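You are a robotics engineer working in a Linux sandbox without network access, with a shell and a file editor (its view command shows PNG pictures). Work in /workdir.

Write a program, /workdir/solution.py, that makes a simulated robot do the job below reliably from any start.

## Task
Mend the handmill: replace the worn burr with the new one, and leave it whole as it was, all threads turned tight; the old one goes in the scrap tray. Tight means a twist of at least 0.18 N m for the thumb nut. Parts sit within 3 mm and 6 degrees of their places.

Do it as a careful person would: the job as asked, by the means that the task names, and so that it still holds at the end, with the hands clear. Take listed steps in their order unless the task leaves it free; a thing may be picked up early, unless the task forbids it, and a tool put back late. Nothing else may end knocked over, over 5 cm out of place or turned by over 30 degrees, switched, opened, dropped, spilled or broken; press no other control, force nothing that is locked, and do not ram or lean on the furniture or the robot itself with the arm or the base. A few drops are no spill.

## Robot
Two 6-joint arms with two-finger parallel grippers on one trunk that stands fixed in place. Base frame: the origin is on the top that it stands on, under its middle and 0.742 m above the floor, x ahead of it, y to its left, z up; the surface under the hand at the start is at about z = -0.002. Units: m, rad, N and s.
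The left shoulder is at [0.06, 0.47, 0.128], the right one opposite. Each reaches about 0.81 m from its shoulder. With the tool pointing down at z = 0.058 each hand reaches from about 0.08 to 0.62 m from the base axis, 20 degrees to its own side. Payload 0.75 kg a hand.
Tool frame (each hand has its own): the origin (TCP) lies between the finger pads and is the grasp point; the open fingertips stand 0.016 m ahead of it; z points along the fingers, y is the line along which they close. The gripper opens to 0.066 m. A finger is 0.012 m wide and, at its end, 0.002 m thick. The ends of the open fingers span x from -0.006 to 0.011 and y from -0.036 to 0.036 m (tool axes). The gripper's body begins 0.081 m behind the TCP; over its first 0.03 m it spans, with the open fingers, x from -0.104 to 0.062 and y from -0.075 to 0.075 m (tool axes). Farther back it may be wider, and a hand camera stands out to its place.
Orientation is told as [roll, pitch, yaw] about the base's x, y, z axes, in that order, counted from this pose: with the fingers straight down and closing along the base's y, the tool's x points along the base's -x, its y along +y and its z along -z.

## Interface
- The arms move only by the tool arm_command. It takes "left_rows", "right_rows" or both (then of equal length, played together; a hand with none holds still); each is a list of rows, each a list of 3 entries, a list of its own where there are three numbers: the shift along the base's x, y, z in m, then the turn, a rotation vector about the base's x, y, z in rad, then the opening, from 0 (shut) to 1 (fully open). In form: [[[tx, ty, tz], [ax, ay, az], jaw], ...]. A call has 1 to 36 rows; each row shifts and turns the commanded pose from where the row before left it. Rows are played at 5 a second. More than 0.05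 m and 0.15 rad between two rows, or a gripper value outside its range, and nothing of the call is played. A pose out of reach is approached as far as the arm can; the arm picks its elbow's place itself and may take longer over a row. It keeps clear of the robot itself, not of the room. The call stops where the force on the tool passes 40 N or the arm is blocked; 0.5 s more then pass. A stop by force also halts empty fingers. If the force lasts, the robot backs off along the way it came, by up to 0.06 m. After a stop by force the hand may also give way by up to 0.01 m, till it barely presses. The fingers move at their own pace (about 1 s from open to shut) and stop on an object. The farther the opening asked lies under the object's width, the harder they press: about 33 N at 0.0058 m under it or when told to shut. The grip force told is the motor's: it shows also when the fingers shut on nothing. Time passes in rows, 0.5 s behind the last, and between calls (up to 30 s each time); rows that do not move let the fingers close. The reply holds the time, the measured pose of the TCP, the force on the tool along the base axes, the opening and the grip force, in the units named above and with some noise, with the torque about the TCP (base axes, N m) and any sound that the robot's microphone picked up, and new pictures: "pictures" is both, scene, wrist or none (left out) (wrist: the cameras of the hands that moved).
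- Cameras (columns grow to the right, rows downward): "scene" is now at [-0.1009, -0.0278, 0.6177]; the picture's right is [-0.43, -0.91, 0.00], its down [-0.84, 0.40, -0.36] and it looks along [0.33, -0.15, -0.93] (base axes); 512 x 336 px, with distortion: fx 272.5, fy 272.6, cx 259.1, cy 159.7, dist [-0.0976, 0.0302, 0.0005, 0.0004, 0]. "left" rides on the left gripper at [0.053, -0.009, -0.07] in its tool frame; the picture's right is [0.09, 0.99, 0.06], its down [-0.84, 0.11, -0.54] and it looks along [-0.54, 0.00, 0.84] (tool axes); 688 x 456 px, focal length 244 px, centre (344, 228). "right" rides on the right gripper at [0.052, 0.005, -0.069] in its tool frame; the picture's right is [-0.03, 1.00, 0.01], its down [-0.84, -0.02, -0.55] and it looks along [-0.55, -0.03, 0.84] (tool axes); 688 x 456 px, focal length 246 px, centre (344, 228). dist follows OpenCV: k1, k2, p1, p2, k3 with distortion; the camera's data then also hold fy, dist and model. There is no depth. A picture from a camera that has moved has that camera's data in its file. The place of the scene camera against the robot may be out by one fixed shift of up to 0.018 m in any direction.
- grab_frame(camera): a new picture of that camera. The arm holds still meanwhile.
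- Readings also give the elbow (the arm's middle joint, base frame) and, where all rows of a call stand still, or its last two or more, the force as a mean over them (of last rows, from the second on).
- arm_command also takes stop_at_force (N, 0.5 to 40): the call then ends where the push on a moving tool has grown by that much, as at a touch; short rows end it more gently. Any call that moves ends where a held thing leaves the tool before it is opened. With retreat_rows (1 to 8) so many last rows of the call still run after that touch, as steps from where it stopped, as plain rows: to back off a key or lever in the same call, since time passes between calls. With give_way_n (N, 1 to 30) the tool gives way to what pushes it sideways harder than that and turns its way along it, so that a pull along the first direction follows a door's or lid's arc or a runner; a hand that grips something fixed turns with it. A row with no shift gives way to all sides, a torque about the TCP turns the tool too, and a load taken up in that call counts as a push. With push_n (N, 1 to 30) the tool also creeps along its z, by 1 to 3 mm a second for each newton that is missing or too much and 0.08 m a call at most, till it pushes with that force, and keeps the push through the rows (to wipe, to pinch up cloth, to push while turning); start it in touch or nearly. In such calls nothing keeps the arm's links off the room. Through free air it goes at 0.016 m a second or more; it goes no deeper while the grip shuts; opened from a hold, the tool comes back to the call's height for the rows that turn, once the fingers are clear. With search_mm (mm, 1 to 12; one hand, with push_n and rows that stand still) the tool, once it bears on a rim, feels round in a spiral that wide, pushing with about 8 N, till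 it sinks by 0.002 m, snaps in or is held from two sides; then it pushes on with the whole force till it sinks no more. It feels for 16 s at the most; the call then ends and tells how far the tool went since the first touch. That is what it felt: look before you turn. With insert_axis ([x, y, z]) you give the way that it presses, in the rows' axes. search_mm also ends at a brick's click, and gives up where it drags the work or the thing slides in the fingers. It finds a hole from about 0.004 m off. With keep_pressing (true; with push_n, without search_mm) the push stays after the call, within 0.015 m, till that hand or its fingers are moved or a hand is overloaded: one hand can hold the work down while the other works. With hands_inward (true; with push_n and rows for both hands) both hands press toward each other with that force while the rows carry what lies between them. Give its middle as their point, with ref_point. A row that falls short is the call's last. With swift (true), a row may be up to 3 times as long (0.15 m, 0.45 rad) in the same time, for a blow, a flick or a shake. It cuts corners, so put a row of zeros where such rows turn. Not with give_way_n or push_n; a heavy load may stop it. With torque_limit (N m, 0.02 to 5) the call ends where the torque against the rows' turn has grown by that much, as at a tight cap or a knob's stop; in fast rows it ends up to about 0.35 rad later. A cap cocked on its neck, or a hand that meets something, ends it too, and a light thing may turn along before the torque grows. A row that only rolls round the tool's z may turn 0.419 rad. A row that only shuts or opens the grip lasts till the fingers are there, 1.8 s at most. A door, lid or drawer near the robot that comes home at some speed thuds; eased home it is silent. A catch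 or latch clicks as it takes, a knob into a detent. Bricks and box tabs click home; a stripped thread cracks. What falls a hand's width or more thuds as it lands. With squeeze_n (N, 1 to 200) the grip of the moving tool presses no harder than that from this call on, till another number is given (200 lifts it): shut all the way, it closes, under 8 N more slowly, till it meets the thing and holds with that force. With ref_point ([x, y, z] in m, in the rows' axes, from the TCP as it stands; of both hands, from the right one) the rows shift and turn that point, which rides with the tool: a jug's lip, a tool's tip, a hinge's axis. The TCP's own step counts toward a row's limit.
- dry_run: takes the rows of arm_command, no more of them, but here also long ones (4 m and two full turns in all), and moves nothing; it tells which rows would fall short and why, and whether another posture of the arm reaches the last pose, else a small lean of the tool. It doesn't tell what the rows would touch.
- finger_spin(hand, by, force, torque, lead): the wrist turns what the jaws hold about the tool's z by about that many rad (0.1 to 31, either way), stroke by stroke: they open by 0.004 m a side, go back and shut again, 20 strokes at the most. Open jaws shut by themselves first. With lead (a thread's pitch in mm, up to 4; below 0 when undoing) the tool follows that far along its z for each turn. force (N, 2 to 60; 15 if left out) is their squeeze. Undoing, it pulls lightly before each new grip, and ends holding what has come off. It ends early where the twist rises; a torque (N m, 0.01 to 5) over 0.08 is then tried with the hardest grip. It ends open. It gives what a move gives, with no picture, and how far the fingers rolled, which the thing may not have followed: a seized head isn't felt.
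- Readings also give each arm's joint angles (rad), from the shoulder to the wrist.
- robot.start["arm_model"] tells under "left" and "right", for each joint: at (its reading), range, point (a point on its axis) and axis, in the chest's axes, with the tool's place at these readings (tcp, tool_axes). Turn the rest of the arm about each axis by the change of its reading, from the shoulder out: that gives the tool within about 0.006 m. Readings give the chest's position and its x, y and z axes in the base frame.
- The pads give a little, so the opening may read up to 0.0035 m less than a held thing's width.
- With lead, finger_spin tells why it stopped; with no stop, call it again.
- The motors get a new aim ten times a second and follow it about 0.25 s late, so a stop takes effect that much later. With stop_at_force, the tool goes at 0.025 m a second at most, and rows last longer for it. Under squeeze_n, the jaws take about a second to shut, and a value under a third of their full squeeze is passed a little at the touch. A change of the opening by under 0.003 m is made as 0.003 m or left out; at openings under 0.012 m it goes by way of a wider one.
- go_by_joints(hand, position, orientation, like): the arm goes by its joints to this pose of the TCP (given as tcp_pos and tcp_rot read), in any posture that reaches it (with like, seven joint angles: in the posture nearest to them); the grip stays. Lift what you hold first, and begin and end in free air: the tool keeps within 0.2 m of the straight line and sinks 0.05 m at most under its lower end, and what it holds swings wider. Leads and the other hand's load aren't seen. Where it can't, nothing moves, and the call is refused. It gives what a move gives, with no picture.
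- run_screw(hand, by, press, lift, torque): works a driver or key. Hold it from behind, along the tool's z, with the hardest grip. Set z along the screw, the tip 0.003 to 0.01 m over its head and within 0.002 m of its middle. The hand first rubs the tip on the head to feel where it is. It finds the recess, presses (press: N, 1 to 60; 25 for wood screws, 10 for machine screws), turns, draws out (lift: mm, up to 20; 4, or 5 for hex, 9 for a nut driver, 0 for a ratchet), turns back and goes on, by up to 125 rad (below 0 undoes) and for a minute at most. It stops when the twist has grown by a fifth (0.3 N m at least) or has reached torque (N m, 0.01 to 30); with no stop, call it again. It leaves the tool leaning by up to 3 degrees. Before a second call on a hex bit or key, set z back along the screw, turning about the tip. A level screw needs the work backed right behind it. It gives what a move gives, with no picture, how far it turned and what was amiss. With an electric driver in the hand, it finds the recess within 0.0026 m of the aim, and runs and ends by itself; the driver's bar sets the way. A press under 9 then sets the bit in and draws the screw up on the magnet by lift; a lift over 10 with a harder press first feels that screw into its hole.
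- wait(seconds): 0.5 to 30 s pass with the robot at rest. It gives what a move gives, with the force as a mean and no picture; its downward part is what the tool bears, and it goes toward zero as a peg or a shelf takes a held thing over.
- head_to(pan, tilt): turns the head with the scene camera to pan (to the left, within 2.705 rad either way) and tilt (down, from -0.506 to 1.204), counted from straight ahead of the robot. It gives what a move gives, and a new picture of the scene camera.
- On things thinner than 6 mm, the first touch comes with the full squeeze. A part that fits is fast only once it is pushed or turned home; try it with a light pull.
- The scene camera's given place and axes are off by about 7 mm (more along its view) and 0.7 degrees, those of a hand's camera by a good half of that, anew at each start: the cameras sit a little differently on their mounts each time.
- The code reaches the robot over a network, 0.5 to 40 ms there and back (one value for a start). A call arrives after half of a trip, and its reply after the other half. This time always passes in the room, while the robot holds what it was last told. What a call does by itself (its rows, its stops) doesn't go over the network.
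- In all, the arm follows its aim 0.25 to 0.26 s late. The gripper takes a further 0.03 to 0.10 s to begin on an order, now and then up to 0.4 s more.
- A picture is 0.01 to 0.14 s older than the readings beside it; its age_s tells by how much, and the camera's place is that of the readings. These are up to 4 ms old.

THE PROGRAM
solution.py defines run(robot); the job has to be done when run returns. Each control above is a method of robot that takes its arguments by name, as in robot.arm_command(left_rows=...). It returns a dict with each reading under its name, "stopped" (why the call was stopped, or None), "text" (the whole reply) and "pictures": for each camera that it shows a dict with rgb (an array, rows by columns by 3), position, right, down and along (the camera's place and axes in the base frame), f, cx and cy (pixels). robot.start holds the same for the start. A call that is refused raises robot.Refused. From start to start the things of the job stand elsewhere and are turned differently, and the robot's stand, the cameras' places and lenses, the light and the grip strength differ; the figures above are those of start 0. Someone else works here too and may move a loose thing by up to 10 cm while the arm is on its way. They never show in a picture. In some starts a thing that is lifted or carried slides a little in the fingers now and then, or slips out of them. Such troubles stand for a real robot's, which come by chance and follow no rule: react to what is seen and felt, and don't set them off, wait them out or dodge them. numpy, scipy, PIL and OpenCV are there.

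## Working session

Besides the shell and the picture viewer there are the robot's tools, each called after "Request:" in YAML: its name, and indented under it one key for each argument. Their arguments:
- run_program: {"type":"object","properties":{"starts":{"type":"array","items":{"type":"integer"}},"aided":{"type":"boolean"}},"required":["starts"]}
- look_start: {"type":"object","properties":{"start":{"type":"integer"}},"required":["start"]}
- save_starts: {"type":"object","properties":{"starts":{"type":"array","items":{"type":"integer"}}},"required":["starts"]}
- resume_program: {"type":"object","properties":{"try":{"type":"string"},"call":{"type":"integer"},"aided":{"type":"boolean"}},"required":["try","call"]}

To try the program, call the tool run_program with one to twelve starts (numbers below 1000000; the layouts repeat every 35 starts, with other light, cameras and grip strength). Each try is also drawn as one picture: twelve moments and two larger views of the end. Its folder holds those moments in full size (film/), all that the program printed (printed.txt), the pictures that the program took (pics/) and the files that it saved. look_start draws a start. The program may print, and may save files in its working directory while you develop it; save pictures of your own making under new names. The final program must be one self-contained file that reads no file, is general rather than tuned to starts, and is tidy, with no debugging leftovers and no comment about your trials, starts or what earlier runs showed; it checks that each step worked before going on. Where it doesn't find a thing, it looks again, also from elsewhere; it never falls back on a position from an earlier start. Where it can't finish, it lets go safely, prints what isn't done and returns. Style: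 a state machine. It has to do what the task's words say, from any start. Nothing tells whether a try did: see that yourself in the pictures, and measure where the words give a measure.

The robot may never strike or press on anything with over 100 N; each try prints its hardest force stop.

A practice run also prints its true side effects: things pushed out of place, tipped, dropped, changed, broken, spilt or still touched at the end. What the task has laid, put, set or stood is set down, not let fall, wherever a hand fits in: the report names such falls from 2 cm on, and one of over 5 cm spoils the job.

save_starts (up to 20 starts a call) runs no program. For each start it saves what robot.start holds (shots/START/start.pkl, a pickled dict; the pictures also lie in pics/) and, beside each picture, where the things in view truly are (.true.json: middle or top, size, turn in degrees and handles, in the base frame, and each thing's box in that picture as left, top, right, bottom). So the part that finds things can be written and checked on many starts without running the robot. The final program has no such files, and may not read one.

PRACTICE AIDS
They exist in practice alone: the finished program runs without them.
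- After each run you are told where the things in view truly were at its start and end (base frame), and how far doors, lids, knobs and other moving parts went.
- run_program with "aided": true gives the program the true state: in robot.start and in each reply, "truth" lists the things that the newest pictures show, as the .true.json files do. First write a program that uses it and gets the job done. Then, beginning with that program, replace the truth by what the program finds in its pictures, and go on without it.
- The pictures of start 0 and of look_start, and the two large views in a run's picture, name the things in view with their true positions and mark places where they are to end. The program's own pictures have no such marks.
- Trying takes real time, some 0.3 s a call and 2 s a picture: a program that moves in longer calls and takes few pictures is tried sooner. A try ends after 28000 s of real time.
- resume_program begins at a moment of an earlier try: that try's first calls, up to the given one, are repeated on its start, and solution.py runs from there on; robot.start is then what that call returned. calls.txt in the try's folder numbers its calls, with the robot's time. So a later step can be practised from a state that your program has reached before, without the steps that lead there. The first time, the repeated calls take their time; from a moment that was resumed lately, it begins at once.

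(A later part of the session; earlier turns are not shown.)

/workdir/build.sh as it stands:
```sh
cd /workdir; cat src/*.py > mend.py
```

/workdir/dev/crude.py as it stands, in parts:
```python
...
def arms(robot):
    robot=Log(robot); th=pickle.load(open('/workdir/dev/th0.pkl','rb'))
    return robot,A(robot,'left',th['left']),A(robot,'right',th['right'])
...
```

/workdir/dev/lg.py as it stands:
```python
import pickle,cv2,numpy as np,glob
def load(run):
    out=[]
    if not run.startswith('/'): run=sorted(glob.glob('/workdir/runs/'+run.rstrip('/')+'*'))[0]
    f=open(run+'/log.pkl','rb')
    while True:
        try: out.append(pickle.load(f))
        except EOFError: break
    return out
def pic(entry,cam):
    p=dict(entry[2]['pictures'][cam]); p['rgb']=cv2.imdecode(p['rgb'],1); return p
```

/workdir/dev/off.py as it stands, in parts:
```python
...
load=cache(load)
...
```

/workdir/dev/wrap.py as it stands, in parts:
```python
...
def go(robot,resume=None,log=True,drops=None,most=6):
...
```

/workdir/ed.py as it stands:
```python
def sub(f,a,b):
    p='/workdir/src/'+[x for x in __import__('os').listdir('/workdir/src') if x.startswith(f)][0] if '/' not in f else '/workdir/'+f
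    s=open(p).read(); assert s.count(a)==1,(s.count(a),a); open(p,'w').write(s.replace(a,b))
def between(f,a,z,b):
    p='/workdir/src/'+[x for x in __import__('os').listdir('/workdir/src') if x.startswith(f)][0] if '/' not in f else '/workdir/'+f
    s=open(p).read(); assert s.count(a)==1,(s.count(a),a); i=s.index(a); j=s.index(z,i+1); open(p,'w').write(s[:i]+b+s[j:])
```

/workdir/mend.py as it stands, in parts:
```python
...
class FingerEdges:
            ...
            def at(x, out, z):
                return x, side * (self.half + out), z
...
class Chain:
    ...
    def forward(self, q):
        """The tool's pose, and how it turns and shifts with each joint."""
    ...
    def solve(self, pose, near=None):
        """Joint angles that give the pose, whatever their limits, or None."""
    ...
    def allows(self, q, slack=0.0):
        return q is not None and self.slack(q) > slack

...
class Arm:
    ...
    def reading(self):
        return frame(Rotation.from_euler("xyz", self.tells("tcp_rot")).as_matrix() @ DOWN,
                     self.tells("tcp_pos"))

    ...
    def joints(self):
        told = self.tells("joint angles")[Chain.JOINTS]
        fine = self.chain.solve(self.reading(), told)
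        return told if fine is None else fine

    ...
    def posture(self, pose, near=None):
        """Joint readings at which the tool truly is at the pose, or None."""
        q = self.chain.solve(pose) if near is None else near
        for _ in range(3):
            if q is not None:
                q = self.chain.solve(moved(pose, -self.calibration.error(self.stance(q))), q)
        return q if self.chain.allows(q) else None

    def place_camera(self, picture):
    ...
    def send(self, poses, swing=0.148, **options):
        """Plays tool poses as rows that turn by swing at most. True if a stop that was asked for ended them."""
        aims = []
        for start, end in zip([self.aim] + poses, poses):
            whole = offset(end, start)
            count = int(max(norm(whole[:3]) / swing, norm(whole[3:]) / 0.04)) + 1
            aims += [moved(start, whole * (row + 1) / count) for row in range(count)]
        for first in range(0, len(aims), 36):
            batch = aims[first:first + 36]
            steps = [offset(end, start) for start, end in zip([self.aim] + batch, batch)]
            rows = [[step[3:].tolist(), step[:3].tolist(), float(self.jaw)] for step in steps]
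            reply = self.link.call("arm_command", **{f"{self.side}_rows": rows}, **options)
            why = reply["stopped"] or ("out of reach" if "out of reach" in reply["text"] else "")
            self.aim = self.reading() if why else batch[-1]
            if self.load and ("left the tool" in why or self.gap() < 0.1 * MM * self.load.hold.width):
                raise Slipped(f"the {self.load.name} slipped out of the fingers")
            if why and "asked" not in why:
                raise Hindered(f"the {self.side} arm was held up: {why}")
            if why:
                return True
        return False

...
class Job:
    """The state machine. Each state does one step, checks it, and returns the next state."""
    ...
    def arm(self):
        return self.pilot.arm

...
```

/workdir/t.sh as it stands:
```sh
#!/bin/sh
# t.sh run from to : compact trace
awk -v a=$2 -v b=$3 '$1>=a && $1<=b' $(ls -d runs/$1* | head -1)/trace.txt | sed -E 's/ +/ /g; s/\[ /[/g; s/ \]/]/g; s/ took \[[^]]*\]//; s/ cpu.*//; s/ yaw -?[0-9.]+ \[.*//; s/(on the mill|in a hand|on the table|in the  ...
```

```bash
cd /workdir; for s in 39 74 144 179; do grep -n " ! " runs/087_start$s/trace.txt | cut -c1-420; done; grep -v " mill r" runs/087_start179/trace.txt | tail -42 | sed -E 's/ +/ /g' | cut -c1-160
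```

```text
462:536    ! ['right hand out of reach, approached as far as the arm can: row 1 (row 1: joint 6 at its end (1 is at the shoulder); short by 0.001 m and 0.14 rad)']
204:254    ! ['stopped in row 14 (right hand): the held thing left the tool; the commanded pose is now the measured one']
417:497    ! ['right hand out of reach, approached as far as the arm can: row 1 (row 1: joint 6 at its end (1 is at the shoulder); short by 0.001 m and 0.122 rad)']
94:126    ! ['stopped in row 2 (right hand): the held thing left the tool; the commanded pose is now the measured one']
153:202    ! ['stopped in row 14 (right hand): the held thing left the tool; the commanded pose is now the measured one']
258:315    ! ['stopped in row 13 (right hand): the held thing left the tool; the commanded pose is now the measured one']
495:594    ! ['right hand out of reach, approached as far as the arm can: row 1 (row 1: joint 6 at its end (1 is at the shoulder); short by 0.001 m and 0.14 rad)']
394:466    ! ['right hand out of reach, approached as far as the arm can: row 1 (row 1: joint 6 at its end (1 is at the shoulder); short by 0.001 m and 0.14 rad)']
440 settle 1 [ 0. -1.6 0.3 -0.7 0.2 -0.5]
441 shut 0.0288 33.2
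441 LIFT thumb nut clock 775.2 cpu 80 wall 772
442 push [-3.8 -1.5 7.4 -0. -2.2 -0.8] F [ 0.1 -0.1 -3.4] h 37.5
443 settle 1 [-3.8 -1.5 7.4 -0.1 -1.7 -1.3]
444 thumb nut in a hand q0.65 d [ 7.7 -5.8 0.4 0.1 0.1 -0.1] [ 2.6 -0.1 18.8] r[-179.9 0.5 -60. ] ERR [-2.1 0.1 -0.4] yaw 1 tilt 0/0
444 slide thumb nut [ 8.6 3.8 -0.1 0.6 -0. -1.3]
444 MOUNT thumb nut clock 778.3 cpu 80 wall 775
451 settle 4 [-1.4 2. -2.5 -0. 0. -0.3]
452 thumb nut in a hand q0.75 d [-3.1 0.2 0.1 0.1 -0.1 0.1] [ 2.7 -0. 18.6] r[179.9 0.4 -60. ] ERR [-1. -0.1 -1.3] yaw 1 tilt 0/1
452 slide thumb nut [ 5.7 5.1 -0.2 0.7 -0. -1.4]
453 settle 1 [-0.1 1.9 -3.3 0.2 0. 0.3]
454 push [11.6 -3.8 -2.4 -0.4 -0.1 6.7] F [2. 6.5 4.8] h 182.5
454 START_THREAD thumb nut clock 793.2 cpu 81 wall 789
455 screw False q6 2.846 twist 0.06 gap 0.0288 [ 2.4 -0. 17. ] [1.7 5.3 3.6]
456 push [-17.7 -3.9 2.9 -0.1 0. -10.8] F [ -0.1 -2.6 -16.7] h 181.6
457 push [-3.2 -7.4 2.8 -0.1 -0.1 0.1] F [2.2 7.6 0.4] h 181.6
459 SCREW_DOWN thumb nut clock 806.0 cpu 82 wall 800
460 thumb nut on the mill q0.73 d [-5.8 -4. 0. -0.5 -0.1 0.2] [ 0.2 -0.4 7.8] r[ 0.3 -0.3 0. ] ERR [-0.5 -0.1 -0.8] yaw 14 tilt 0/0
462 settle 2 [-0.3 -2.5 5.4 -0.4 -0.7 0.5]
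463 shut 0.0286 33.2
464 screw False q6 2.851 twist 0.11 gap 0.0286 [ 2.5 -0.6 18.2] [-1.4 -1.6 0.4]
466 ! ['right hand out of reach, approached as far as the arm can: row 1 (row 1: joint 6 at its end (1 is at the shoulder); short by 0.001 m and 0.14 rad)']
466 RECOVER thumb nut clock 818.9 cpu 82 wall 812
467 APPROACH thumb nut clock 819.8 cpu 82 wall 812
468 RECOVER thumb nut clock 821.0 cpu 83 wall 813
469 APPROACH thumb nut clock 822.4 cpu 83 wall 814
470 RECOVER thumb nut clock 823.6 cpu 83 wall 815
471 APPROACH thumb nut clock 825.0 cpu 83 wall 816
472 RECOVER thumb nut clock 826.2 cpu 84 wall 817
473 APPROACH thumb nut clock 827.5 cpu 84 wall 818
474 RECOVER thumb nut clock 828.7 cpu 85 wall 819
475 APPROACH thumb nut clock 830.1 cpu 85 wall 820
476 RECOVER thumb nut clock 831.3 cpu 86 wall 821
477 APPROACH thumb nut clock 832.6 cpu 86 wall 822
478 RECOVER thumb nut clock 833.9 cpu 86 wall 823
479 APPROACH thumb nut clock 835.2 cpu 86 wall 824
480 RECOVER thumb nut clock 836.4 cpu 87 wall 825
481 APPROACH thumb nut clock 837.7 cpu 87 wall 825
482 GIVE_UP thumb nut clock 838.9 cpu 88 wall 827
483 FINISH thumb nut clock 840.2 cpu 88 wall 827
483 END cpu 88 wall 828
```

View /workdir/runs/087_start179/film.png

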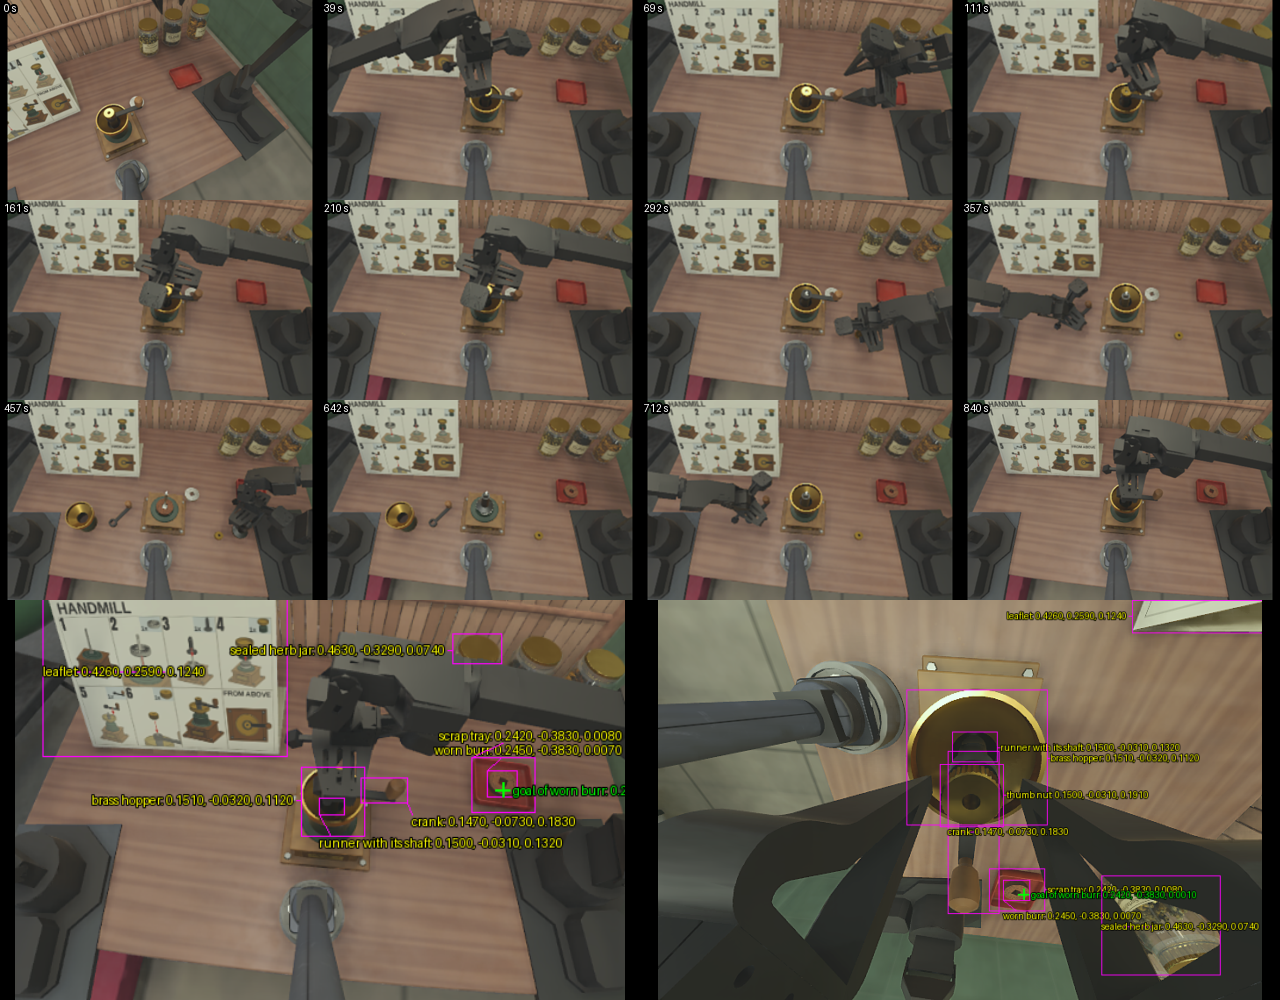

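```bash
cd /workdir && grep -n "joints()\[\|q\[[0-9]\]\|held_down\|twist()" mend.py; cat > /tmp/r3.py <<'E'
import sys; sys.path.insert(0,'/workdir/dev')
from off import *
np.set_printoptions(precision=4,suppress=True,linewidth=190)
mend.Job.twisted=mend.Job.trial=None
for run,side in ('087_start179','right'),('086','left'):
    L=load(run)
    for n0 in [n for n in range(1,len(L)) if 'out of reach' in L[n][2].get('text','')]:
        for n in range(n0-2,n0+5):
            job,b,v=at(run,n)
            a=b.arms[side]
            print(n,L[n][0],len(L[n][1].get(side+'_rows',[])),a.joints(),a.reading()[:3,3],a.bias, '<<<'*(n==n0))
        print([l for l in L[n0][2]['text'].split('\n') if 'reach' in l or 'command' in l], L[n0][2]['stopped'])
E
python3 /tmp/r3.py
```

```text
812:    def held_down(self):
914:            if self.held_down():
922:        if self.pose()[2, 3] > goal[2, 3] - lag or not self.held_down():
1327:        return norm([q[3] / 0.7, q[5] / 2.5, *np.maximum(0.03 - room, 0) / 0.012, max(folded, 0) / 0.025,
1490:                q[0] -= 0.005
1807:            start = arm.joints()[5]
1809:            turned = start - arm.joints()[5]
1819:        def twist():
1821:            return self.arm.twist()
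1823:        friction = np.median([twist() for _ in range(7)])
1827:            twists.append(twist() - friction)
464 arm_command 29 [1.3789 0.3018 1.2432 0.001  1.569  2.8508] [ 0.1459 -0.027   0.2047] [ 0.0041 -0.0189 -0.0116 -0.0063 -0.0025 -0.0056] 
465 arm_command 2 [ 1.3787  0.3009  1.2447 -0.      1.5608  2.8537] [ 0.1464 -0.0258  0.2047] [ 0.0041 -0.0189 -0.0116 -0.0063 -0.0025 -0.0056] 
466 arm_command 12 [1.3769 0.3009 1.2444 0.0012 1.5605 3.0528] [ 0.147  -0.0258  0.2048] [ 0.0041 -0.0189 -0.0116 -0.0063 -0.0025 -0.0056] <<<
467 arm_command 2 [1.3769 0.3005 1.2449 0.0011 1.5604 3.0547] [ 0.147  -0.0259  0.2048] [ 0.0041 -0.0189 -0.0116 -0.0063 -0.0025 -0.0056] 
468 arm_command 2 [1.3769 0.3005 1.2449 0.0011 1.5604 3.0547] [ 0.147  -0.0259  0.2048] [ 0.0041 -0.0189 -0.0116 -0.0063 -0.0025 -0.0056] 
469 arm_command 2 [1.3769 0.3005 1.2449 0.0011 1.5604 3.0547] [ 0.147  -0.0259  0.2048] [ 0.0041 -0.0189 -0.0116 -0.0063 -0.0025 -0.0056] 
470 arm_command 2 [1.3769 0.3005 1.2449 0.0011 1.5604 3.0547] [ 0.147  -0.0259  0.2048] [ 0.0041 -0.0189 -0.0116 -0.0063 -0.0025 -0.0056] 
['right hand out of reach, approached as far as the arm can: row 1 (row 1: joint 6 at its end (1 is at the shoulder); short by 0.001 m and 0.14 rad)'] None
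180 grab_frame 0 [1.1259 0.0168 2.1657 0.0002 0.9484 0.69  ] [0.1944 0.188  0.0548] [-0.0278  0.0024  0.0116  0.0276 -0.0243 -0.0456] 
181 arm_command 13 [ 1.1277 -0.1428  1.7175  0.0051  1.5575  0.6819] [0.1955 0.1821 0.2324] [-0.0283 -0.0136  0.0222  0.0257 -0.022  -0.0405] 
182 arm_command 27 [1.3718 0.8086 0.2815 0.0172 2.0981 2.664 ] [ 0.1589 -0.0353  0.2311] [-0.0283 -0.0136  0.0222  0.0257 -0.022  -0.0405] <<<
183 grab_frame 0 [1.3718 0.8086 0.2815 0.0172 2.0981 2.664 ] [ 0.1589 -0.0353  0.2311] [-0.0283 -0.0136  0.0222  0.0257 -0.022  -0.0405] 
184 arm_command 4 [1.3766 0.6828 0.4894 0.0203 1.9715 2.7257] [ 0.1551 -0.0327  0.2397] [-0.003   0.0043 -0.0083  0.0024 -0.0039 -0.0005] 
185 arm_command 3 [ 1.3956  0.6385  0.6149 -0.0037  1.8914  2.7547] [ 0.1498 -0.0331  0.2271] [-0.003   0.0043 -0.0083  0.0024 -0.0039 -0.0005] 
186 arm_command 3 [ 1.4006  0.6121  0.7015 -0.0036  1.8366  2.762 ] [ 0.147  -0.0321  0.2157] [-0.003   0.0043 -0.0083  0.0024 -0.0039 -0.0005] 
['left hand out of reach, approached as far as the arm can: row 25 (row 25: the arm is stretched; short by 0.004 m and 0.035 rad)'] None
195 grab_frame 0 [ 1.4272  0.8374  0.244  -0.0844  2.1394 -1.7235] [ 0.1472 -0.0342  0.2268] [-0.003   0.0043 -0.0083  0.0024 -0.0039 -0.0005] 
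196 head_to 0 [ 1.427   0.8232  0.2723 -0.0808  2.1227 -1.721 ] [ 0.1469 -0.0345  0.2267] [-0.003   0.0043 -0.0083  0.0024 -0.0039 -0.0005] 
197 arm_command 34 [ 1.427   0.8232  0.2723 -0.0808  2.1227 -1.721 ] [ 0.1469 -0.0345  0.2267] [-0.003   0.0043 -0.0083  0.0024 -0.0039 -0.0005] <<<
198 grab_frame 0 [ 1.427   0.8232  0.2723 -0.0808  2.1227 -1.721 ] [ 0.1469 -0.0345  0.2267] [-0.003   0.0043 -0.0083  0.0024 -0.0039 -0.0005] 
199 head_to 0 [ 1.427   0.8232  0.2723 -0.0808  2.1227 -1.721 ] [ 0.1469 -0.0345  0.2267] [-0.0262  0.0209  0.0203  0.0295 -0.07   -0.0368] 
200 arm_command 34 [ 1.3282 -0.3345  2.4135 -0.0708  0.9879  0.5519] [0.1279 0.2447 0.086 ] [-0.0262  0.0209  0.0203  0.0295 -0.07   -0.0368] 
201 arm_command 4 [ 1.3138 -0.2677  2.4965 -0.0625  0.847   0.5522] [0.1272 0.2511 0.0504] [-0.0262  0.0209  0.0203  0.0295 -0.07   -0.0368] 
['left hand out of reach, approached as far as the arm can: row 1 (row 1: the arm is stretched; short by 0.009 m and 0.035 rad)'] None
```

```bash
cd /workdir && python3 - <<'E'
import sys; sys.path.insert(0,'/workdir')
from ed import *
sub('d','''        """Joint readings at which the tool truly is at the pose, or None."""
        q = self.chain.solve(pose) if near is None else near
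''','''        """Joint readings at which the tool truly is at the pose, or None. If the posture that they are
        to be near is past a joint's limit, they may be so too."""
        q = self.chain.solve(pose) if near is None else near
        slack = 0.0 if near is None or self.chain.allows(near) else self.chain.slack(near) - 0.01
''')
sub('d','''        return q if self.chain.allows(q) else None
''','''        return q if self.chain.allows(q, slack) else None
''')
sub('d','''            why = reply["stopped"] or ("out of reach" if "out of reach" in reply["text"] else "")
            self.aim = self.reading() if why else batch[-1]
''','''            if reply["stopped"]:
                why, self.aim = reply["stopped"], self.reading()
            elif "out of reach" in reply["text"]:
                why, self.aim = "out of reach", self.chain.forward(self.joints() + self.bias)[0]
            else:
                why, self.aim = "", batch[-1]
''')
E
sh build.sh; awk 'length>120' mend.py
cat > solution.py <<'E'
import sys; sys.path.insert(0,'/workdir/dev')
import wrap as W, mend
from mend import *
def again(s):
    a=s.arm; a.aim=a.chain.forward(a.joints()+a.bias)[0]
    return s.recover
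mend.Job.again=again
def run(robot): W.go(robot,resume=('087_start179',466,'again'))
E
python3 - <<'E'
import sys; sys.path.insert(0,'/workdir')
from ed import *
sub('f','''            turned = start - arm.joints()[5]
''','''            turned = abs(arm.joints()[5] - start)
''')
E
sh build.sh
```

```text
(no output)
```

Request:
resume_program:
  try: "087_start179"
  call: 466
  aided: true

```text
start 179: the program ran to its end; ended at 1035 s after 113 calls; force stops 0; side effects: none; picture: runs/088_start179/film.png
truly, at the start (base frame, m): new burr middle [0.236, -0.143, 0.003], turned -72.0 degrees; runner with its shaft middle [0.15, -0.031, 0.132], turned -96.0 degrees; brass hopper middle [0.15, -0.031, 0.112], turned -96.0 degrees; crank middle [0.146, -0.073, 0.184], turned -96.0 degrees; thumb nut middle [0.15, -0.031, 0.185], turned -26.0 degrees; scrap tray top [0.243, -0.382, 0.001], turned 81.0 degrees; sealed herb jar middle [0.463, -0.329, 0.074], turned -103.0 degrees; scrap tray middle [0.243, -0.382, 0.008], turned 81.0 degrees; sealed herb jar middle [0.466, -0.458, 0.074], turned -111.0 degrees; leaflet middle [0.426, 0.259, 0.124], turned -94.0 degrees; sealed herb jar middle [0.437, -0.583, 0.074], turned -81.0 degrees
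truly, at the end (base frame, m): runner with its shaft middle [0.15, -0.031, 0.132], turned -95.0 degrees; brass hopper middle [0.151, -0.032, 0.112], turned -97.0 degrees; crank middle [0.146, -0.071, 0.186], turned -96.0 degrees; thumb nut middle [0.15, -0.031, 0.184], turned -1.0 degrees; worn burr middle [0.245, -0.383, 0.007], turned -120.0 degrees; scrap tray top [0.242, -0.383, 0.001], turned 81.0 degrees; scrap tray middle [0.242, -0.383, 0.008], turned 81.0 degrees; leaflet middle [0.426, 0.259, 0.124], turned -94.0 degrees; sealed herb jar middle [0.463, -0.329, 0.074], turned -103.0 degrees; sealed herb jar middle [0.466, -0.458, 0.074], turned -111.0 degrees; sealed herb jar middle [0.437, -0.583, 0.074], turned -81.0 degrees
The thumb nut took a twist of 0.32 N m.
The handmill is mended.
```

```bash
cd /workdir && grep -A60 TIGHTEN runs/088_start179/trace.txt | grep screw | awk '{print $5,$7}' | tr '\n' ';'; echo; ./t.sh 087_start144 112 205 | grep -v "settle\| mill r" | cut -c1-140
```

```text
-1.245 0.04;-1.228 0.06;-1.203 0.06;-1.169 0.04;-1.150 0.07;-1.122 0.07;-1.094 0.06;-1.225 0.25;-1.205 0.29;-1.177 0.27;-1.152 0.20;-1.128 0.19;-1.100 0.21;-1.077 0.23;-1.054 0.28;-1.028 0.32;-1.000 0.33;-0.981 0.33;-0.955 0.35;-0.928 0.39;-0.908 0.40;
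112 push [5.2 18.6 -3. 0.3 -0.1 0.2] F [2.2 4.5 3.9] h 181.8
116 shut 0.0281 32.0
117 screw False q6 -1.345 twist -0.07 gap 0.0281 [1.3 -0.3 18.] [0.2 -3.3 0.]
118 push [5.9 22.8 -1.2 -0.2 0. -4.] F [-0.5 -5.3 -2.7] h 182.6
119 push [6.6 27. 3.7 -1.3 -0.1 -4.2] F [-1.8 -5.4 -3.1] h 182.6
119 LIFT thumb nut clock 272.5
120 push [7.2 21. -2.2 -1.1 0.6 -3.2] F [-1.4 -5.6 -3.6] h 199.9
123 thumb nut q0.73 d [-4.7 -24.4 -2.7 -1.2 0.6 2.1] [0.5 -0.1 18.] r[179.4 -1.3 -164.8] ERR [-0.2 -0.7 -0.] yaw -0 tilt 1/2
123 slide thumb nut [4.6 24.4 2.7 -1.6 -0.1 -2.1]
123 PARK thumb nut clock 275.5
126 ! ['stopped in row 2 (right hand): the held thing left the tool; the commanded pose is now the measured one']
126 RECOVER thumb nut clock 284.2
128 push [25.5 -12. -4.7 -0.3 -1.4 14.3] F [-1.6 -6.8 -4.2] h 220.9
128 SEEK thumb nut clock 287.5
135 lodged 0.61 [173.1 -25.2 136.8] 32 ([0.175, -0.024, 0.14], 151)
135 CHOOSE thumb nut clock 300.8
136 SEEK crank clock 312.5
138 mill l q0.72 raw [10.9 1.5 0.1 0.1 -2.7 -0.6] unit 1.031
138 APPROACH crank clock 318.1
141 mill l q0.77 raw [-3.4 -1.2 -0.5 0.7 -1.8 -0.2] unit 1.030
141 crank q0.82 d [4.9 16.6 10.2 -0.9 0.9 0.4] [-0.5 -1.4 1.4] r[1.3 6.3 0.4] ERR [-1.5 -0.5 0.6] yaw -0 tilt 6/7
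141 TAKE crank clock 322.8
147 mill l q0.73 raw [-2.5 0.8 -1.4 0.4 0.1 -0.1] unit 1.029
147 crank q0.78 d [0.6 -3.2 -3.3 -0.1 -0.1 -0.1] [-0.4 -1.5 1.4] r[1.5 6.4 0.2] ERR [-1.8 -0.6 0.4] yaw -0 tilt 7/7
155 shut 0.013 32.1
155 LIFT crank clock 338.7
156 push [-5.6 -4. 7.5 1.1 1.3 2.1] F [-0.9 9. -4.1] h 204.9
158 mill l q0.70 raw [-5.8 4.6 0.4 0.9 -0.2 -0.1] unit 1.029
158 crank q0.74 d [-9.2 3.2 6. -0.5 -0.4 -0.6] [31.6 0. 4.8] r[-178.7 -17.6 179.9] ERR [-1.7 -0.5 -0.3] yaw -0 tilt 6/6
158 slide crank [-21.7 106.5 4.1 2.2 0.1 -0.2]
158 PARK crank clock 341.7
163 crank q0.83 d [31.5 52.9 -0.4 -0.1 0.1 1.4] [31.3 0. 3.4] r[-179.2 -21. 179.8] ERR [-0.9 -0.1 1.] yaw 0 tilt 3/3
163 slide crank [-12.5 167.3 1.1 2.6 0.1 -0.]
165 push [-3.3 -2.8 -0.6 0.2 -0. 0.5] F [0. -0.5 2.3] h 6.4
166 push [0.1 -3.1 -4.5 0.3 -0.2 0.8] F [0.1 0.6 2.8] h 4.3
167 push [-8.1 -5.5 -3.4 0.6 -0.9 3.4] F [-2.4 2.9 14.4] h 4.2
168 push [-2.7 -0.3 1.3 0.1 -0.3 0.1] F [1.3 -1.6 0.7] h 4.2
168 RELEASE crank clock 358.5
169 push [-6.7 -7.8 2. 1.1 -1. 0.5] F [1.2 -2.8 -1.3] h 4.4
171 CHECK crank clock 362.5
172 crank q0.84 d [18.2 11.2 36. -1.4 2. -3.5] [120.6 167.5 -4.1] r[0.1 -0.1 -37.9] ERR [-0.7 0.1 0.5] yaw 0 tilt 0/0
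172 CHOOSE crank clock 362.5
173 APPROACH thumb nut clock 368.6
177 thumb nut lodged beside the spindle q0.53 d [8.8 -32.5 -1.8 -3.6 2.3 -0.6] [173.5 -21.3 129.4] r[-1.5 -34.2 23.3] ERR [0.6 -0. -1.4] yaw
177 TAKE thumb nut clock 377.2
180 thumb nut lodged beside the spindle q0.45 d [0. 0. 0. 0. 0. 0.] [173.5 -21.3 129.4] r[-1.5 -34.2 23.3] ERR [0.6 -0. -1.4] yaw -6 tilt 34
180 RECOVER thumb nut clock 380.3
182 push [-2.5 0.7 -8.5 -0.1 -0.9 -1.7] F [0.1 0.4 -1.5] h 130.8
182 APPROACH thumb nut clock 383.3
187 thumb nut lodged beside the spindle q0.55 d [-0.6 11.1 2.2 -0.1 0.3 0.5] [173.4 -21. 130.] r[-1.3 -33.6 23.3] ERR [0.6 0.3 -0.8] yaw -6 
187 TAKE thumb nut clock 388.0
190 thumb nut lodged beside the spindle q0.51 d [-2.7 -11.7 -4.5 1. -0.2 -3.3] [174.3 -21.2 126.6] r[-1.8 -34.2 23.3] ERR [1.4 0.1 -4.2] yaw
195 shut 0.0286 31.9
195 LIFT thumb nut clock 396.2
196 push [-17.4 1.2 -7.7 2.3 -1.7 -7.5] F [-0.7 -4.4 -3.4] h 159.6
199 thumb nut q0.45 d [-13.9 31.6 -13.1 0.3 -0. -1.6] [-3.5 -0.1 21.2] r[179.7 32.3 -179.4] ERR [0.9 -0.2 -4.5] yaw -4 tilt 32/149
199 slide thumb nut [4.1 36.6 12.9 -1.5 -0. 2.9]
199 PARK thumb nut clock 400.6
202 ! ['stopped in row 14 (right hand): the held thing left the tool; the commanded pose is now the measured one']
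202 RECOVER thumb nut clock 412.6
204 push [33.3 3.1 -2.1 2.2 1. -2.9] F [-1.4 -6.1 -4.1] h 219.2
204 SEEK thumb nut clock 415.8
```

```bash
cd /workdir && cp mend.py solution.py && cp mend.py /tmp/mend_089.py && python3 -c "import solution"; df -h /workdir | tail -1
```

```text
/dev/vda        252G   29G   53G  35% /
```

Request:
run_program:
  starts: [214,249,284,319,782,783,784,785,786,787,788,789]

```text
start 214: the program ran to its end; ended at 1043 s after 579 calls; force stops 0; side effects: none; picture: runs/089_start214/film.png
truly, at the start (base frame, m): new burr middle [0.236, -0.143, 0.003], turned -72.0 degrees; runner with its shaft middle [0.15, -0.031, 0.132], turned -96.0 degrees; brass hopper middle [0.15, -0.031, 0.112], turned -96.0 degrees; crank middle [0.146, -0.073, 0.184], turned -96.0 degrees; thumb nut middle [0.15, -0.031, 0.185], turned -26.0 degrees; scrap tray top [0.243, -0.382, 0.001], turned 81.0 degrees; sealed herb jar middle [0.466, -0.458, 0.074], turned -111.0 degrees; sealed herb jar middle [0.463, -0.329, 0.074], turned -103.0 degrees; scrap tray middle [0.243, -0.382, 0.008], turned 81.0 degrees; leaflet middle [0.426, 0.259, 0.124], turned -94.0 degrees; sealed herb jar middle [0.437, -0.583, 0.074], turned -81.0 degrees
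truly, at the end (base frame, m): runner with its shaft middle [0.151, -0.031, 0.132], turned -95.0 degrees; brass hopper middle [0.15, -0.032, 0.112], turned -97.0 degrees; crank middle [0.147, -0.071, 0.186], turned -96.0 degrees; thumb nut middle [0.15, -0.031, 0.184], turned -40.0 degrees; worn burr middle [0.245, -0.383, 0.007], turned -119.0 degrees; scrap tray top [0.243, -0.382, 0.001], turned 81.0 degrees; scrap tray middle [0.243, -0.382, 0.008], turned 81.0 degrees; leaflet middle [0.426, 0.259, 0.124], turned -94.0 degrees; sealed herb jar middle [0.463, -0.329, 0.074], turned -103.0 degrees; sealed herb jar middle [0.466, -0.458, 0.074], turned -111.0 degrees; sealed herb jar middle [0.437, -0.583, 0.074], turned -81.0 degrees
The thumb nut took a twist of 0.33 N m.
The handmill is mended.

start 249: the program ran to its end; ended at 1079 s after 612 calls; force stops 0; side effects: none; picture: runs/089_start249/film.png
truly, at the start (base frame, m): new burr middle [0.236, -0.143, 0.003], turned -72.0 degrees; runner with its shaft middle [0.15, -0.031, 0.132], turned -96.0 degrees; brass hopper middle [0.15, -0.031, 0.112], turned -96.0 degrees; crank middle [0.146, -0.073, 0.184], turned -96.0 degrees; thumb nut middle [0.15, -0.031, 0.185], turned -26.0 degrees; scrap tray top [0.243, -0.382, 0.001], turned 81.0 degrees; sealed herb jar middle [0.463, -0.328, 0.074], turned -103.0 degrees; sealed herb jar middle [0.466, -0.458, 0.074], turned -111.0 degrees; leaflet middle [0.426, 0.259, 0.124], turned -94.0 degrees; scrap tray middle [0.243, -0.382, 0.008], turned 81.0 degrees; sealed herb jar middle [0.437, -0.582, 0.074], turned -81.0 degrees
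truly, at the end (base frame, m): runner with its shaft middle [0.15, -0.031, 0.132], turned -94.0 degrees; brass hopper middle [0.151, -0.032, 0.112], turned -97.0 degrees; crank middle [0.147, -0.072, 0.186], turned -95.0 degrees; thumb nut middle [0.15, -0.031, 0.184], turned -2.0 degrees; worn burr middle [0.251, -0.379, 0.007], turned -105.0 degrees; scrap tray top [0.243, -0.382, 0.001], turned 81.0 degrees; scrap tray middle [0.243, -0.382, 0.008], turned 81.0 degrees; leaflet middle [0.426, 0.259, 0.124], turned -94.0 degrees; sealed herb jar middle [0.463, -0.328, 0.074], turned -103.0 degrees; sealed herb jar middle [0.466, -0.458, 0.074], turned -111.0 degrees; sealed herb jar middle [0.437, -0.582, 0.074], turned -81.0 degrees
Trouble: the runner slipped out of the fingers.
The thumb nut took a twist of 0.32 N m.
The handmill is mended.

start 284: the program ran to its end; ended at 1078 s after 615 calls; force stops 0; side effects: none; picture: runs/089_start284/film.png
truly, at the start (base frame, m): new burr middle [0.236, -0.143, 0.003], turned -72.0 degrees; runner with its shaft middle [0.15, -0.031, 0.132], turned -96.0 degrees; brass hopper middle [0.15, -0.031, 0.112], turned -96.0 degrees; crank middle [0.146, -0.073, 0.184], turned -96.0 degrees; thumb nut middle [0.15, -0.031, 0.185], turned -26.0 degrees; scrap tray top [0.243, -0.382, 0.001], turned 81.0 degrees; scrap tray middle [0.243, -0.382, 0.008], turned 81.0 degrees; sealed herb jar middle [0.463, -0.329, 0.074], turned -103.0 degrees; sealed herb jar middle [0.466, -0.458, 0.074], turned -111.0 degrees; leaflet middle [0.426, 0.259, 0.124], turned -94.0 degrees; sealed herb jar middle [0.437, -0.583, 0.074], turned -81.0 degrees
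truly, at the end (base frame, m): runner with its shaft middle [0.15, -0.03, 0.132], turned -95.0 degrees; brass hopper middle [0.15, -0.031, 0.112], turned -97.0 degrees; crank middle [0.146, -0.071, 0.186], turned -96.0 degrees; thumb nut middle [0.15, -0.031, 0.184], turned -37.0 degrees; worn burr middle [0.24, -0.382, 0.007], turned -104.0 degrees; scrap tray top [0.243, -0.382, 0.001], turned 81.0 degrees; scrap tray middle [0.243, -0.382, 0.008], turned 81.0 degrees; leaflet middle [0.426, 0.259, 0.124], turned -94.0 degrees; sealed herb jar middle [0.463, -0.329, 0.074], turned -103.0 degrees; sealed herb jar middle [0.466, -0.458, 0.074], turned -111.0 degrees; sealed herb jar middle [0.437, -0.583, 0.074], turned -81.0 degrees
Trouble: the new burr slipped out of the fingers.
The thumb nut took a twist of 0.32 N m.
The handmill is mended.

start 319: the program ran to its end; ended at 1176 s after 681 calls; force stops 0; side effects: none; picture: runs/089_start319/film.png
truly, at the start (base frame, m): new burr middle [0.236, -0.143, 0.003], turned -72.0 degrees; runner with its shaft middle [0.15, -0.031, 0.132], turned -96.0 degrees; brass hopper middle [0.15, -0.031, 0.112], turned -96.0 degrees; crank middle [0.146, -0.073, 0.184], turned -96.0 degrees; thumb nut middle [0.15, -0.031, 0.185], turned -26.0 degrees; scrap tray top [0.243, -0.382, 0.001], turned 81.0 degrees; leaflet middle [0.426, 0.259, 0.124], turned -94.0 degrees; sealed herb jar middle [0.463, -0.329, 0.074], turned -103.0 degrees; scrap tray middle [0.243, -0.382, 0.008], turned 81.0 degrees; sealed herb jar middle [0.466, -0.458, 0.074], turned -111.0 degrees; sealed herb jar middle [0.437, -0.583, 0.074], turned -81.0 degrees
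truly, at the end (base frame, m): runner with its shaft middle [0.151, -0.031, 0.132], turned -95.0 degrees; brass hopper middle [0.15, -0.032, 0.112], turned -97.0 degrees; crank middle [0.147, -0.072, 0.186], turned -95.0 degrees; thumb nut middle [0.15, -0.031, 0.184], turned -55.0 degrees; worn burr middle [0.244, -0.383, 0.007], turned -120.0 degrees; scrap tray top [0.243, -0.382, 0.001], turned 81.0 degrees; scrap tray middle [0.243, -0.382, 0.008], turned 81.0 degrees; leaflet middle [0.426, 0.259, 0.124], turned -94.0 degrees; sealed herb jar middle [0.463, -0.329, 0.074], turned -103.0 degrees; sealed herb jar middle [0.466, -0.458, 0.074], turned -111.0 degrees; sealed herb jar middle [0.437, -0.583, 0.074], turned -81.0 degrees
Trouble: the thumb nut has not caught its thread.
The thumb nut took a twist of 0.33 N m.
The thumb nut took a twist of 0.32 N m.
The handmill is mended.

start 782: the program ran to its end; ended at 909 s after 523 calls; force stops 0; side effects: none; picture: runs/089_start782/film.png
truly, at the start (base frame, m): new burr middle [0.159, -0.285, 0.0], turned 138.0 degrees; runner with its shaft middle [0.192, 0.057, 0.125], turned -87.0 degrees; brass hopper middle [0.192, 0.057, 0.105], turned -87.0 degrees; crank middle [0.195, 0.017, 0.178], turned -87.0 degrees; thumb nut middle [0.192, 0.057, 0.176], turned -87.0 degrees; scrap tray top [0.284, -0.159, -0.003], turned 101.0 degrees; leaflet middle [0.408, 0.344, 0.12], turned -95.0 degrees; scrap tray middle [0.284, -0.159, 0.004], turned 101.0 degrees; sealed herb jar middle [0.582, -0.154, 0.068], turned -119.0 degrees; sealed herb jar middle [0.576, -0.288, 0.068], turned -80.0 degrees; sealed herb jar middle [0.556, -0.407, 0.068], turned -105.0 degrees
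truly, at the end (base frame, m): runner with its shaft middle [0.192, 0.058, 0.125], turned -85.0 degrees; brass hopper middle [0.192, 0.055, 0.105], turned -88.0 degrees; crank middle [0.195, 0.018, 0.178], turned -86.0 degrees; thumb nut middle [0.192, 0.057, 0.176], turned 17.0 degrees; worn burr middle [0.278, -0.16, 0.004], turned 30.0 degrees; scrap tray top [0.284, -0.159, -0.003], turned 101.0 degrees; leaflet middle [0.408, 0.344, 0.12], turned -95.0 degrees; scrap tray middle [0.284, -0.159, 0.004], turned 101.0 degrees; sealed herb jar middle [0.556, -0.407, 0.068], turned -105.0 degrees
The thumb nut took a twist of 0.34 N m.
The handmill is mended.

start 783: the program ran to its end; ended at 875 s after 498 calls; force stops 0; side effects: none; picture: runs/089_start783/film.png
truly, at the start (base frame, m): new burr middle [0.277, -0.061, 0.004], turned -146.0 degrees; runner with its shaft middle [0.145, 0.061, 0.125], turned -86.0 degrees; brass hopper middle [0.145, 0.061, 0.106], turned -86.0 degrees; crank middle [0.148, 0.021, 0.174], turned -86.0 degrees; thumb nut middle [0.145, 0.061, 0.175], turned 1.0 degrees; scrap tray top [0.061, -0.238, 0.002], turned 90.0 degrees; sealed herb jar middle [0.539, -0.121, 0.07], turned -84.0 degrees; leaflet middle [0.383, 0.359, 0.13], turned -76.0 degrees; sealed herb jar middle [0.492, -0.275, 0.07], turned -94.0 degrees; scrap tray middle [0.061, -0.238, 0.008], turned 90.0 degrees
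truly, at the end (base frame, m): runner with its shaft middle [0.145, 0.061, 0.125], turned -85.0 degrees; brass hopper middle [0.145, 0.06, 0.106], turned -86.0 degrees; crank middle [0.148, 0.023, 0.176], turned -86.0 degrees; thumb nut middle [0.145, 0.061, 0.174], turned -131.0 degrees; worn burr middle [0.063, -0.237, 0.008], turned 166.0 degrees; scrap tray top [0.061, -0.238, 0.002], turned 90.0 degrees; leaflet middle [0.383, 0.359, 0.13], turned -76.0 degrees; sealed herb jar middle [0.492, -0.275, 0.07], turned -94.0 degrees; scrap tray middle [0.061, -0.238, 0.008], turned 90.0 degrees; sealed herb jar middle [0.532, -0.415, 0.07], turned -84.0 degrees
Trouble: the crank is not where it was.
The thumb nut took a twist of 0.32 N m.
The handmill is mended.

start 784: the program ran to its end; ended at 904 s after 514 calls; force stops 0; side effects: none; picture: runs/089_start784/film.png
truly, at the start (base frame, m): new burr middle [0.084, -0.1, 0.001], turned 2.0 degrees; runner with its shaft middle [0.196, 0.029, 0.124], turned -90.0 degrees; brass hopper middle [0.196, 0.029, 0.105], turned -90.0 degrees; crank middle [0.196, -0.011, 0.176], turned -90.0 degrees; thumb nut middle [0.196, 0.029, 0.175], turned 11.0 degrees; scrap tray top [0.297, -0.369, -0.001], turned 142.0 degrees; leaflet middle [0.449, 0.345, 0.131], turned -76.0 degrees; sealed herb jar middle [0.529, -0.237, 0.065], turned -150.0 degrees; scrap tray middle [0.297, -0.369, 0.005], turned 142.0 degrees; sealed herb jar middle [0.578, -0.339, 0.065], turned -85.0 degrees; sealed herb jar middle [0.552, -0.454, 0.065], turned -57.0 degrees
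truly, at the end (base frame, m): runner with its shaft middle [0.196, 0.029, 0.124], turned -89.0 degrees; brass hopper middle [0.196, 0.028, 0.105], turned -91.0 degrees; crank middle [0.196, -0.01, 0.176], turned -90.0 degrees; thumb nut middle [0.196, 0.029, 0.175], turned -110.0 degrees; worn burr middle [0.295, -0.37, 0.005], turned 107.0 degrees; scrap tray top [0.296, -0.369, -0.001], turned 142.0 degrees; leaflet middle [0.449, 0.345, 0.131], turned -76.0 degrees; scrap tray middle [0.296, -0.369, 0.005], turned 142.0 degrees; sealed herb jar middle [0.529, -0.237, 0.065], turned -150.0 degrees; sealed herb jar middle [0.552, -0.454, 0.065], turned -57.0 degrees
The thumb nut took a twist of 0.33 N m.
The handmill is mended.

start 785: the program ran to its end; ended at 921 s after 514 calls; force stops 0; side effects: none; picture: runs/089_start785/film.png
truly, at the start (base frame, m): new burr middle [0.32, -0.256, 0.004], turned -125.0 degrees; runner with its shaft middle [0.163, 0.074, 0.134], turned -84.0 degrees; brass hopper middle [0.163, 0.074, 0.113], turned -84.0 degrees; crank middle [0.167, 0.033, 0.189], turned -84.0 degrees; thumb nut middle [0.163, 0.074, 0.186], turned -84.0 degrees; scrap tray top [0.168, -0.076, 0.001], turned -99.0 degrees; leaflet middle [0.397, 0.386, 0.138], turned -95.0 degrees; scrap tray middle [0.168, -0.076, 0.008], turned -99.0 degrees; sealed herb jar middle [0.526, -0.131, 0.07], turned -148.0 degrees; sealed herb jar middle [0.556, -0.26, 0.07], turned -48.0 degrees
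truly, at the end (base frame, m): runner with its shaft middle [0.164, 0.075, 0.134], turned -84.0 degrees; brass hopper middle [0.164, 0.073, 0.113], turned -85.0 degrees; crank middle [0.167, 0.034, 0.188], turned -85.0 degrees; thumb nut middle [0.163, 0.074, 0.186], turned -19.0 degrees; worn burr middle [0.168, -0.078, 0.008], turned 15.0 degrees; scrap tray top [0.168, -0.076, 0.001], turned -99.0 degrees; leaflet middle [0.397, 0.386, 0.138], turned -95.0 degrees
The thumb nut took a twist of 0.32 N m.
The handmill is mended.

start 786: the program ran to its end; ended at 933 s after 520 calls; force stops 0; side effects: none; picture: runs/089_start786/film.png
truly, at the start (base frame, m): new burr middle [0.211, -0.085, 0.001], turned 64.0 degrees; runner with its shaft middle [0.186, 0.083, 0.122], turned -86.0 degrees; brass hopper middle [0.186, 0.083, 0.103], turned -86.0 degrees; crank middle [0.189, 0.044, 0.171], turned -86.0 degrees; thumb nut middle [0.186, 0.083, 0.172], turned -83.0 degrees; scrap tray top [0.086, -0.266, -0.001], turned -89.0 degrees; leaflet middle [0.428, 0.303, 0.118], turned -65.0 degrees; scrap tray middle [0.086, -0.266, 0.005], turned -89.0 degrees; sealed herb jar middle [0.547, -0.252, 0.067], turned -97.0 degrees; sealed herb jar middle [0.572, -0.126, 0.067], turned -82.0 degrees
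truly, at the end (base frame, m): runner with its shaft middle [0.186, 0.083, 0.122], turned -85.0 degrees; brass hopper middle [0.187, 0.082, 0.103], turned -86.0 degrees; crank middle [0.189, 0.045, 0.173], turned -86.0 degrees; thumb nut middle [0.186, 0.083, 0.171], turned 67.0 degrees; worn burr middle [0.088, -0.261, 0.005], turned 16.0 degrees; scrap tray top [0.086, -0.266, -0.001], turned -89.0 degrees; leaflet middle [0.428, 0.303, 0.118], turned -65.0 degrees; scrap tray middle [0.086, -0.266, 0.005], turned -89.0 degrees
The thumb nut took a twist of 0.32 N m.
The handmill is mended.

start 787: the program ran to its end; ended at 1128 s after 670 calls; force stops 0; side effects: none; picture: runs/089_start787/film.png
truly, at the start (base frame, m): new burr middle [0.168, -0.195, 0.005], turned 35.0 degrees; runner with its shaft middle [0.152, 0.074, 0.127], turned -92.0 degrees; brass hopper middle [0.152, 0.074, 0.108], turned -92.0 degrees; crank middle [0.151, 0.034, 0.177], turned -92.0 degrees; thumb nut middle [0.152, 0.074, 0.177], turned 144.0 degrees; scrap tray top [0.041, -0.258, 0.002], turned -92.0 degrees; sealed herb jar middle [0.471, -0.184, 0.07], turned -122.0 degrees; leaflet middle [0.458, 0.268, 0.134], turned -91.0 degrees; sealed herb jar middle [0.472, -0.305, 0.07], turned -102.0 degrees; scrap tray middle [0.041, -0.258, 0.009], turned -92.0 degrees
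truly, at the end (base frame, m): runner with its shaft middle [0.152, 0.074, 0.127], turned -91.0 degrees; brass hopper middle [0.151, 0.073, 0.108], turned -93.0 degrees; crank middle [0.151, 0.035, 0.179], turned -92.0 degrees; thumb nut middle [0.152, 0.074, 0.177], turned -59.0 degrees; worn burr middle [0.043, -0.254, 0.009], turned 165.0 degrees; scrap tray top [0.041, -0.258, 0.002], turned -92.0 degrees; leaflet middle [0.458, 0.268, 0.134], turned -91.0 degrees; sealed herb jar middle [0.472, -0.305, 0.07], turned -102.0 degrees; scrap tray middle [0.041, -0.258, 0.009], turned -92.0 degrees; sealed herb jar middle [0.524, -0.464, 0.07], turned -97.0 degrees; sealed herb jar middle [0.471, -0.184, 0.07], turned -122.0 degrees
Trouble: the crank does not sit on the shaft.
The thumb nut took a twist of 0.32 N m.
The thumb nut took a twist of 0.33 N m.
The handmill is mended.

start 788: the program ran to its end; ended at 870 s after 494 calls; force stops 0; side effects: none; picture: runs/089_start788/film.png
truly, at the start (base frame, m): new burr middle [0.269, 0.004, 0.0], turned -101.0 degrees; runner with its shaft middle [0.168, 0.054, 0.126], turned -92.0 degrees; brass hopper middle [0.168, 0.054, 0.107], turned -92.0 degrees; crank middle [0.167, 0.012, 0.176], turned -92.0 degrees; thumb nut middle [0.168, 0.054, 0.18], turned -81.0 degrees; scrap tray top [0.124, -0.269, -0.003], turned 164.0 degrees; leaflet middle [0.457, 0.309, 0.131], turned -95.0 degrees; sealed herb jar middle [0.501, -0.185, 0.065], turned -120.0 degrees; scrap tray middle [0.124, -0.269, 0.004], turned 164.0 degrees
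truly, at the end (base frame, m): runner with its shaft middle [0.168, 0.054, 0.126], turned -91.0 degrees; brass hopper middle [0.169, 0.052, 0.107], turned -93.0 degrees; crank middle [0.168, 0.014, 0.179], turned -91.0 degrees; thumb nut middle [0.168, 0.054, 0.177], turned 174.0 degrees; worn burr middle [0.127, -0.261, 0.004], turned 136.0 degrees; scrap tray top [0.127, -0.265, -0.003], turned 163.0 degrees; leaflet middle [0.457, 0.309, 0.131], turned -95.0 degrees; scrap tray middle [0.127, -0.265, 0.004], turned 163.0 degrees; sealed herb jar middle [0.526, -0.368, 0.065], turned -61.0 degrees
The thumb nut took a twist of 0.37 N m.
The handmill is mended.

start 789: the program ran to its end; ended at 995 s after 573 calls; force stops 0; side effects: none; picture: runs/089_start789/film.png
truly, at the start (base frame, m): new burr middle [0.291, -0.189, 0.005], turned -63.0 degrees; runner with its shaft middle [0.126, 0.081, 0.126], turned -93.0 degrees; brass hopper middle [0.126, 0.081, 0.107], turned -93.0 degrees; crank middle [0.125, 0.042, 0.177], turned -93.0 degrees; thumb nut middle [0.126, 0.081, 0.175], turned -93.0 degrees; scrap tray top [0.014, -0.246, 0.003], turned -116.0 degrees; sealed herb jar middle [0.444, -0.153, 0.071], turned -45.0 degrees; sealed herb jar middle [0.475, -0.273, 0.071], turned -102.0 degrees; leaflet middle [0.343, 0.393, 0.128], turned -80.0 degrees; scrap tray middle [0.014, -0.246, 0.01], turned -116.0 degrees
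truly, at the end (base frame, m): runner with its shaft middle [0.126, 0.081, 0.126], turned -91.0 degrees; brass hopper middle [0.126, 0.081, 0.107], turned -94.0 degrees; crank middle [0.125, 0.042, 0.177], turned -92.0 degrees; thumb nut middle [0.126, 0.081, 0.175], turned -109.0 degrees; worn burr middle [0.015, -0.244, 0.009], turned 136.0 degrees; scrap tray top [0.014, -0.246, 0.003], turned -116.0 degrees; leaflet middle [0.343, 0.393, 0.128], turned -80.0 degrees; sealed herb jar middle [0.473, -0.451, 0.071], turned -30.0 degrees; sealed herb jar middle [0.475, -0.273, 0.071], turned -102.0 degrees; sealed herb jar middle [0.444, -0.153, 0.071], turned -45.0 degrees; scrap tray middle [0.014, -0.246, 0.01], turned -116.0 degrees
The thumb nut took a twist of 0.34 N m.
The handmill is mended.
```

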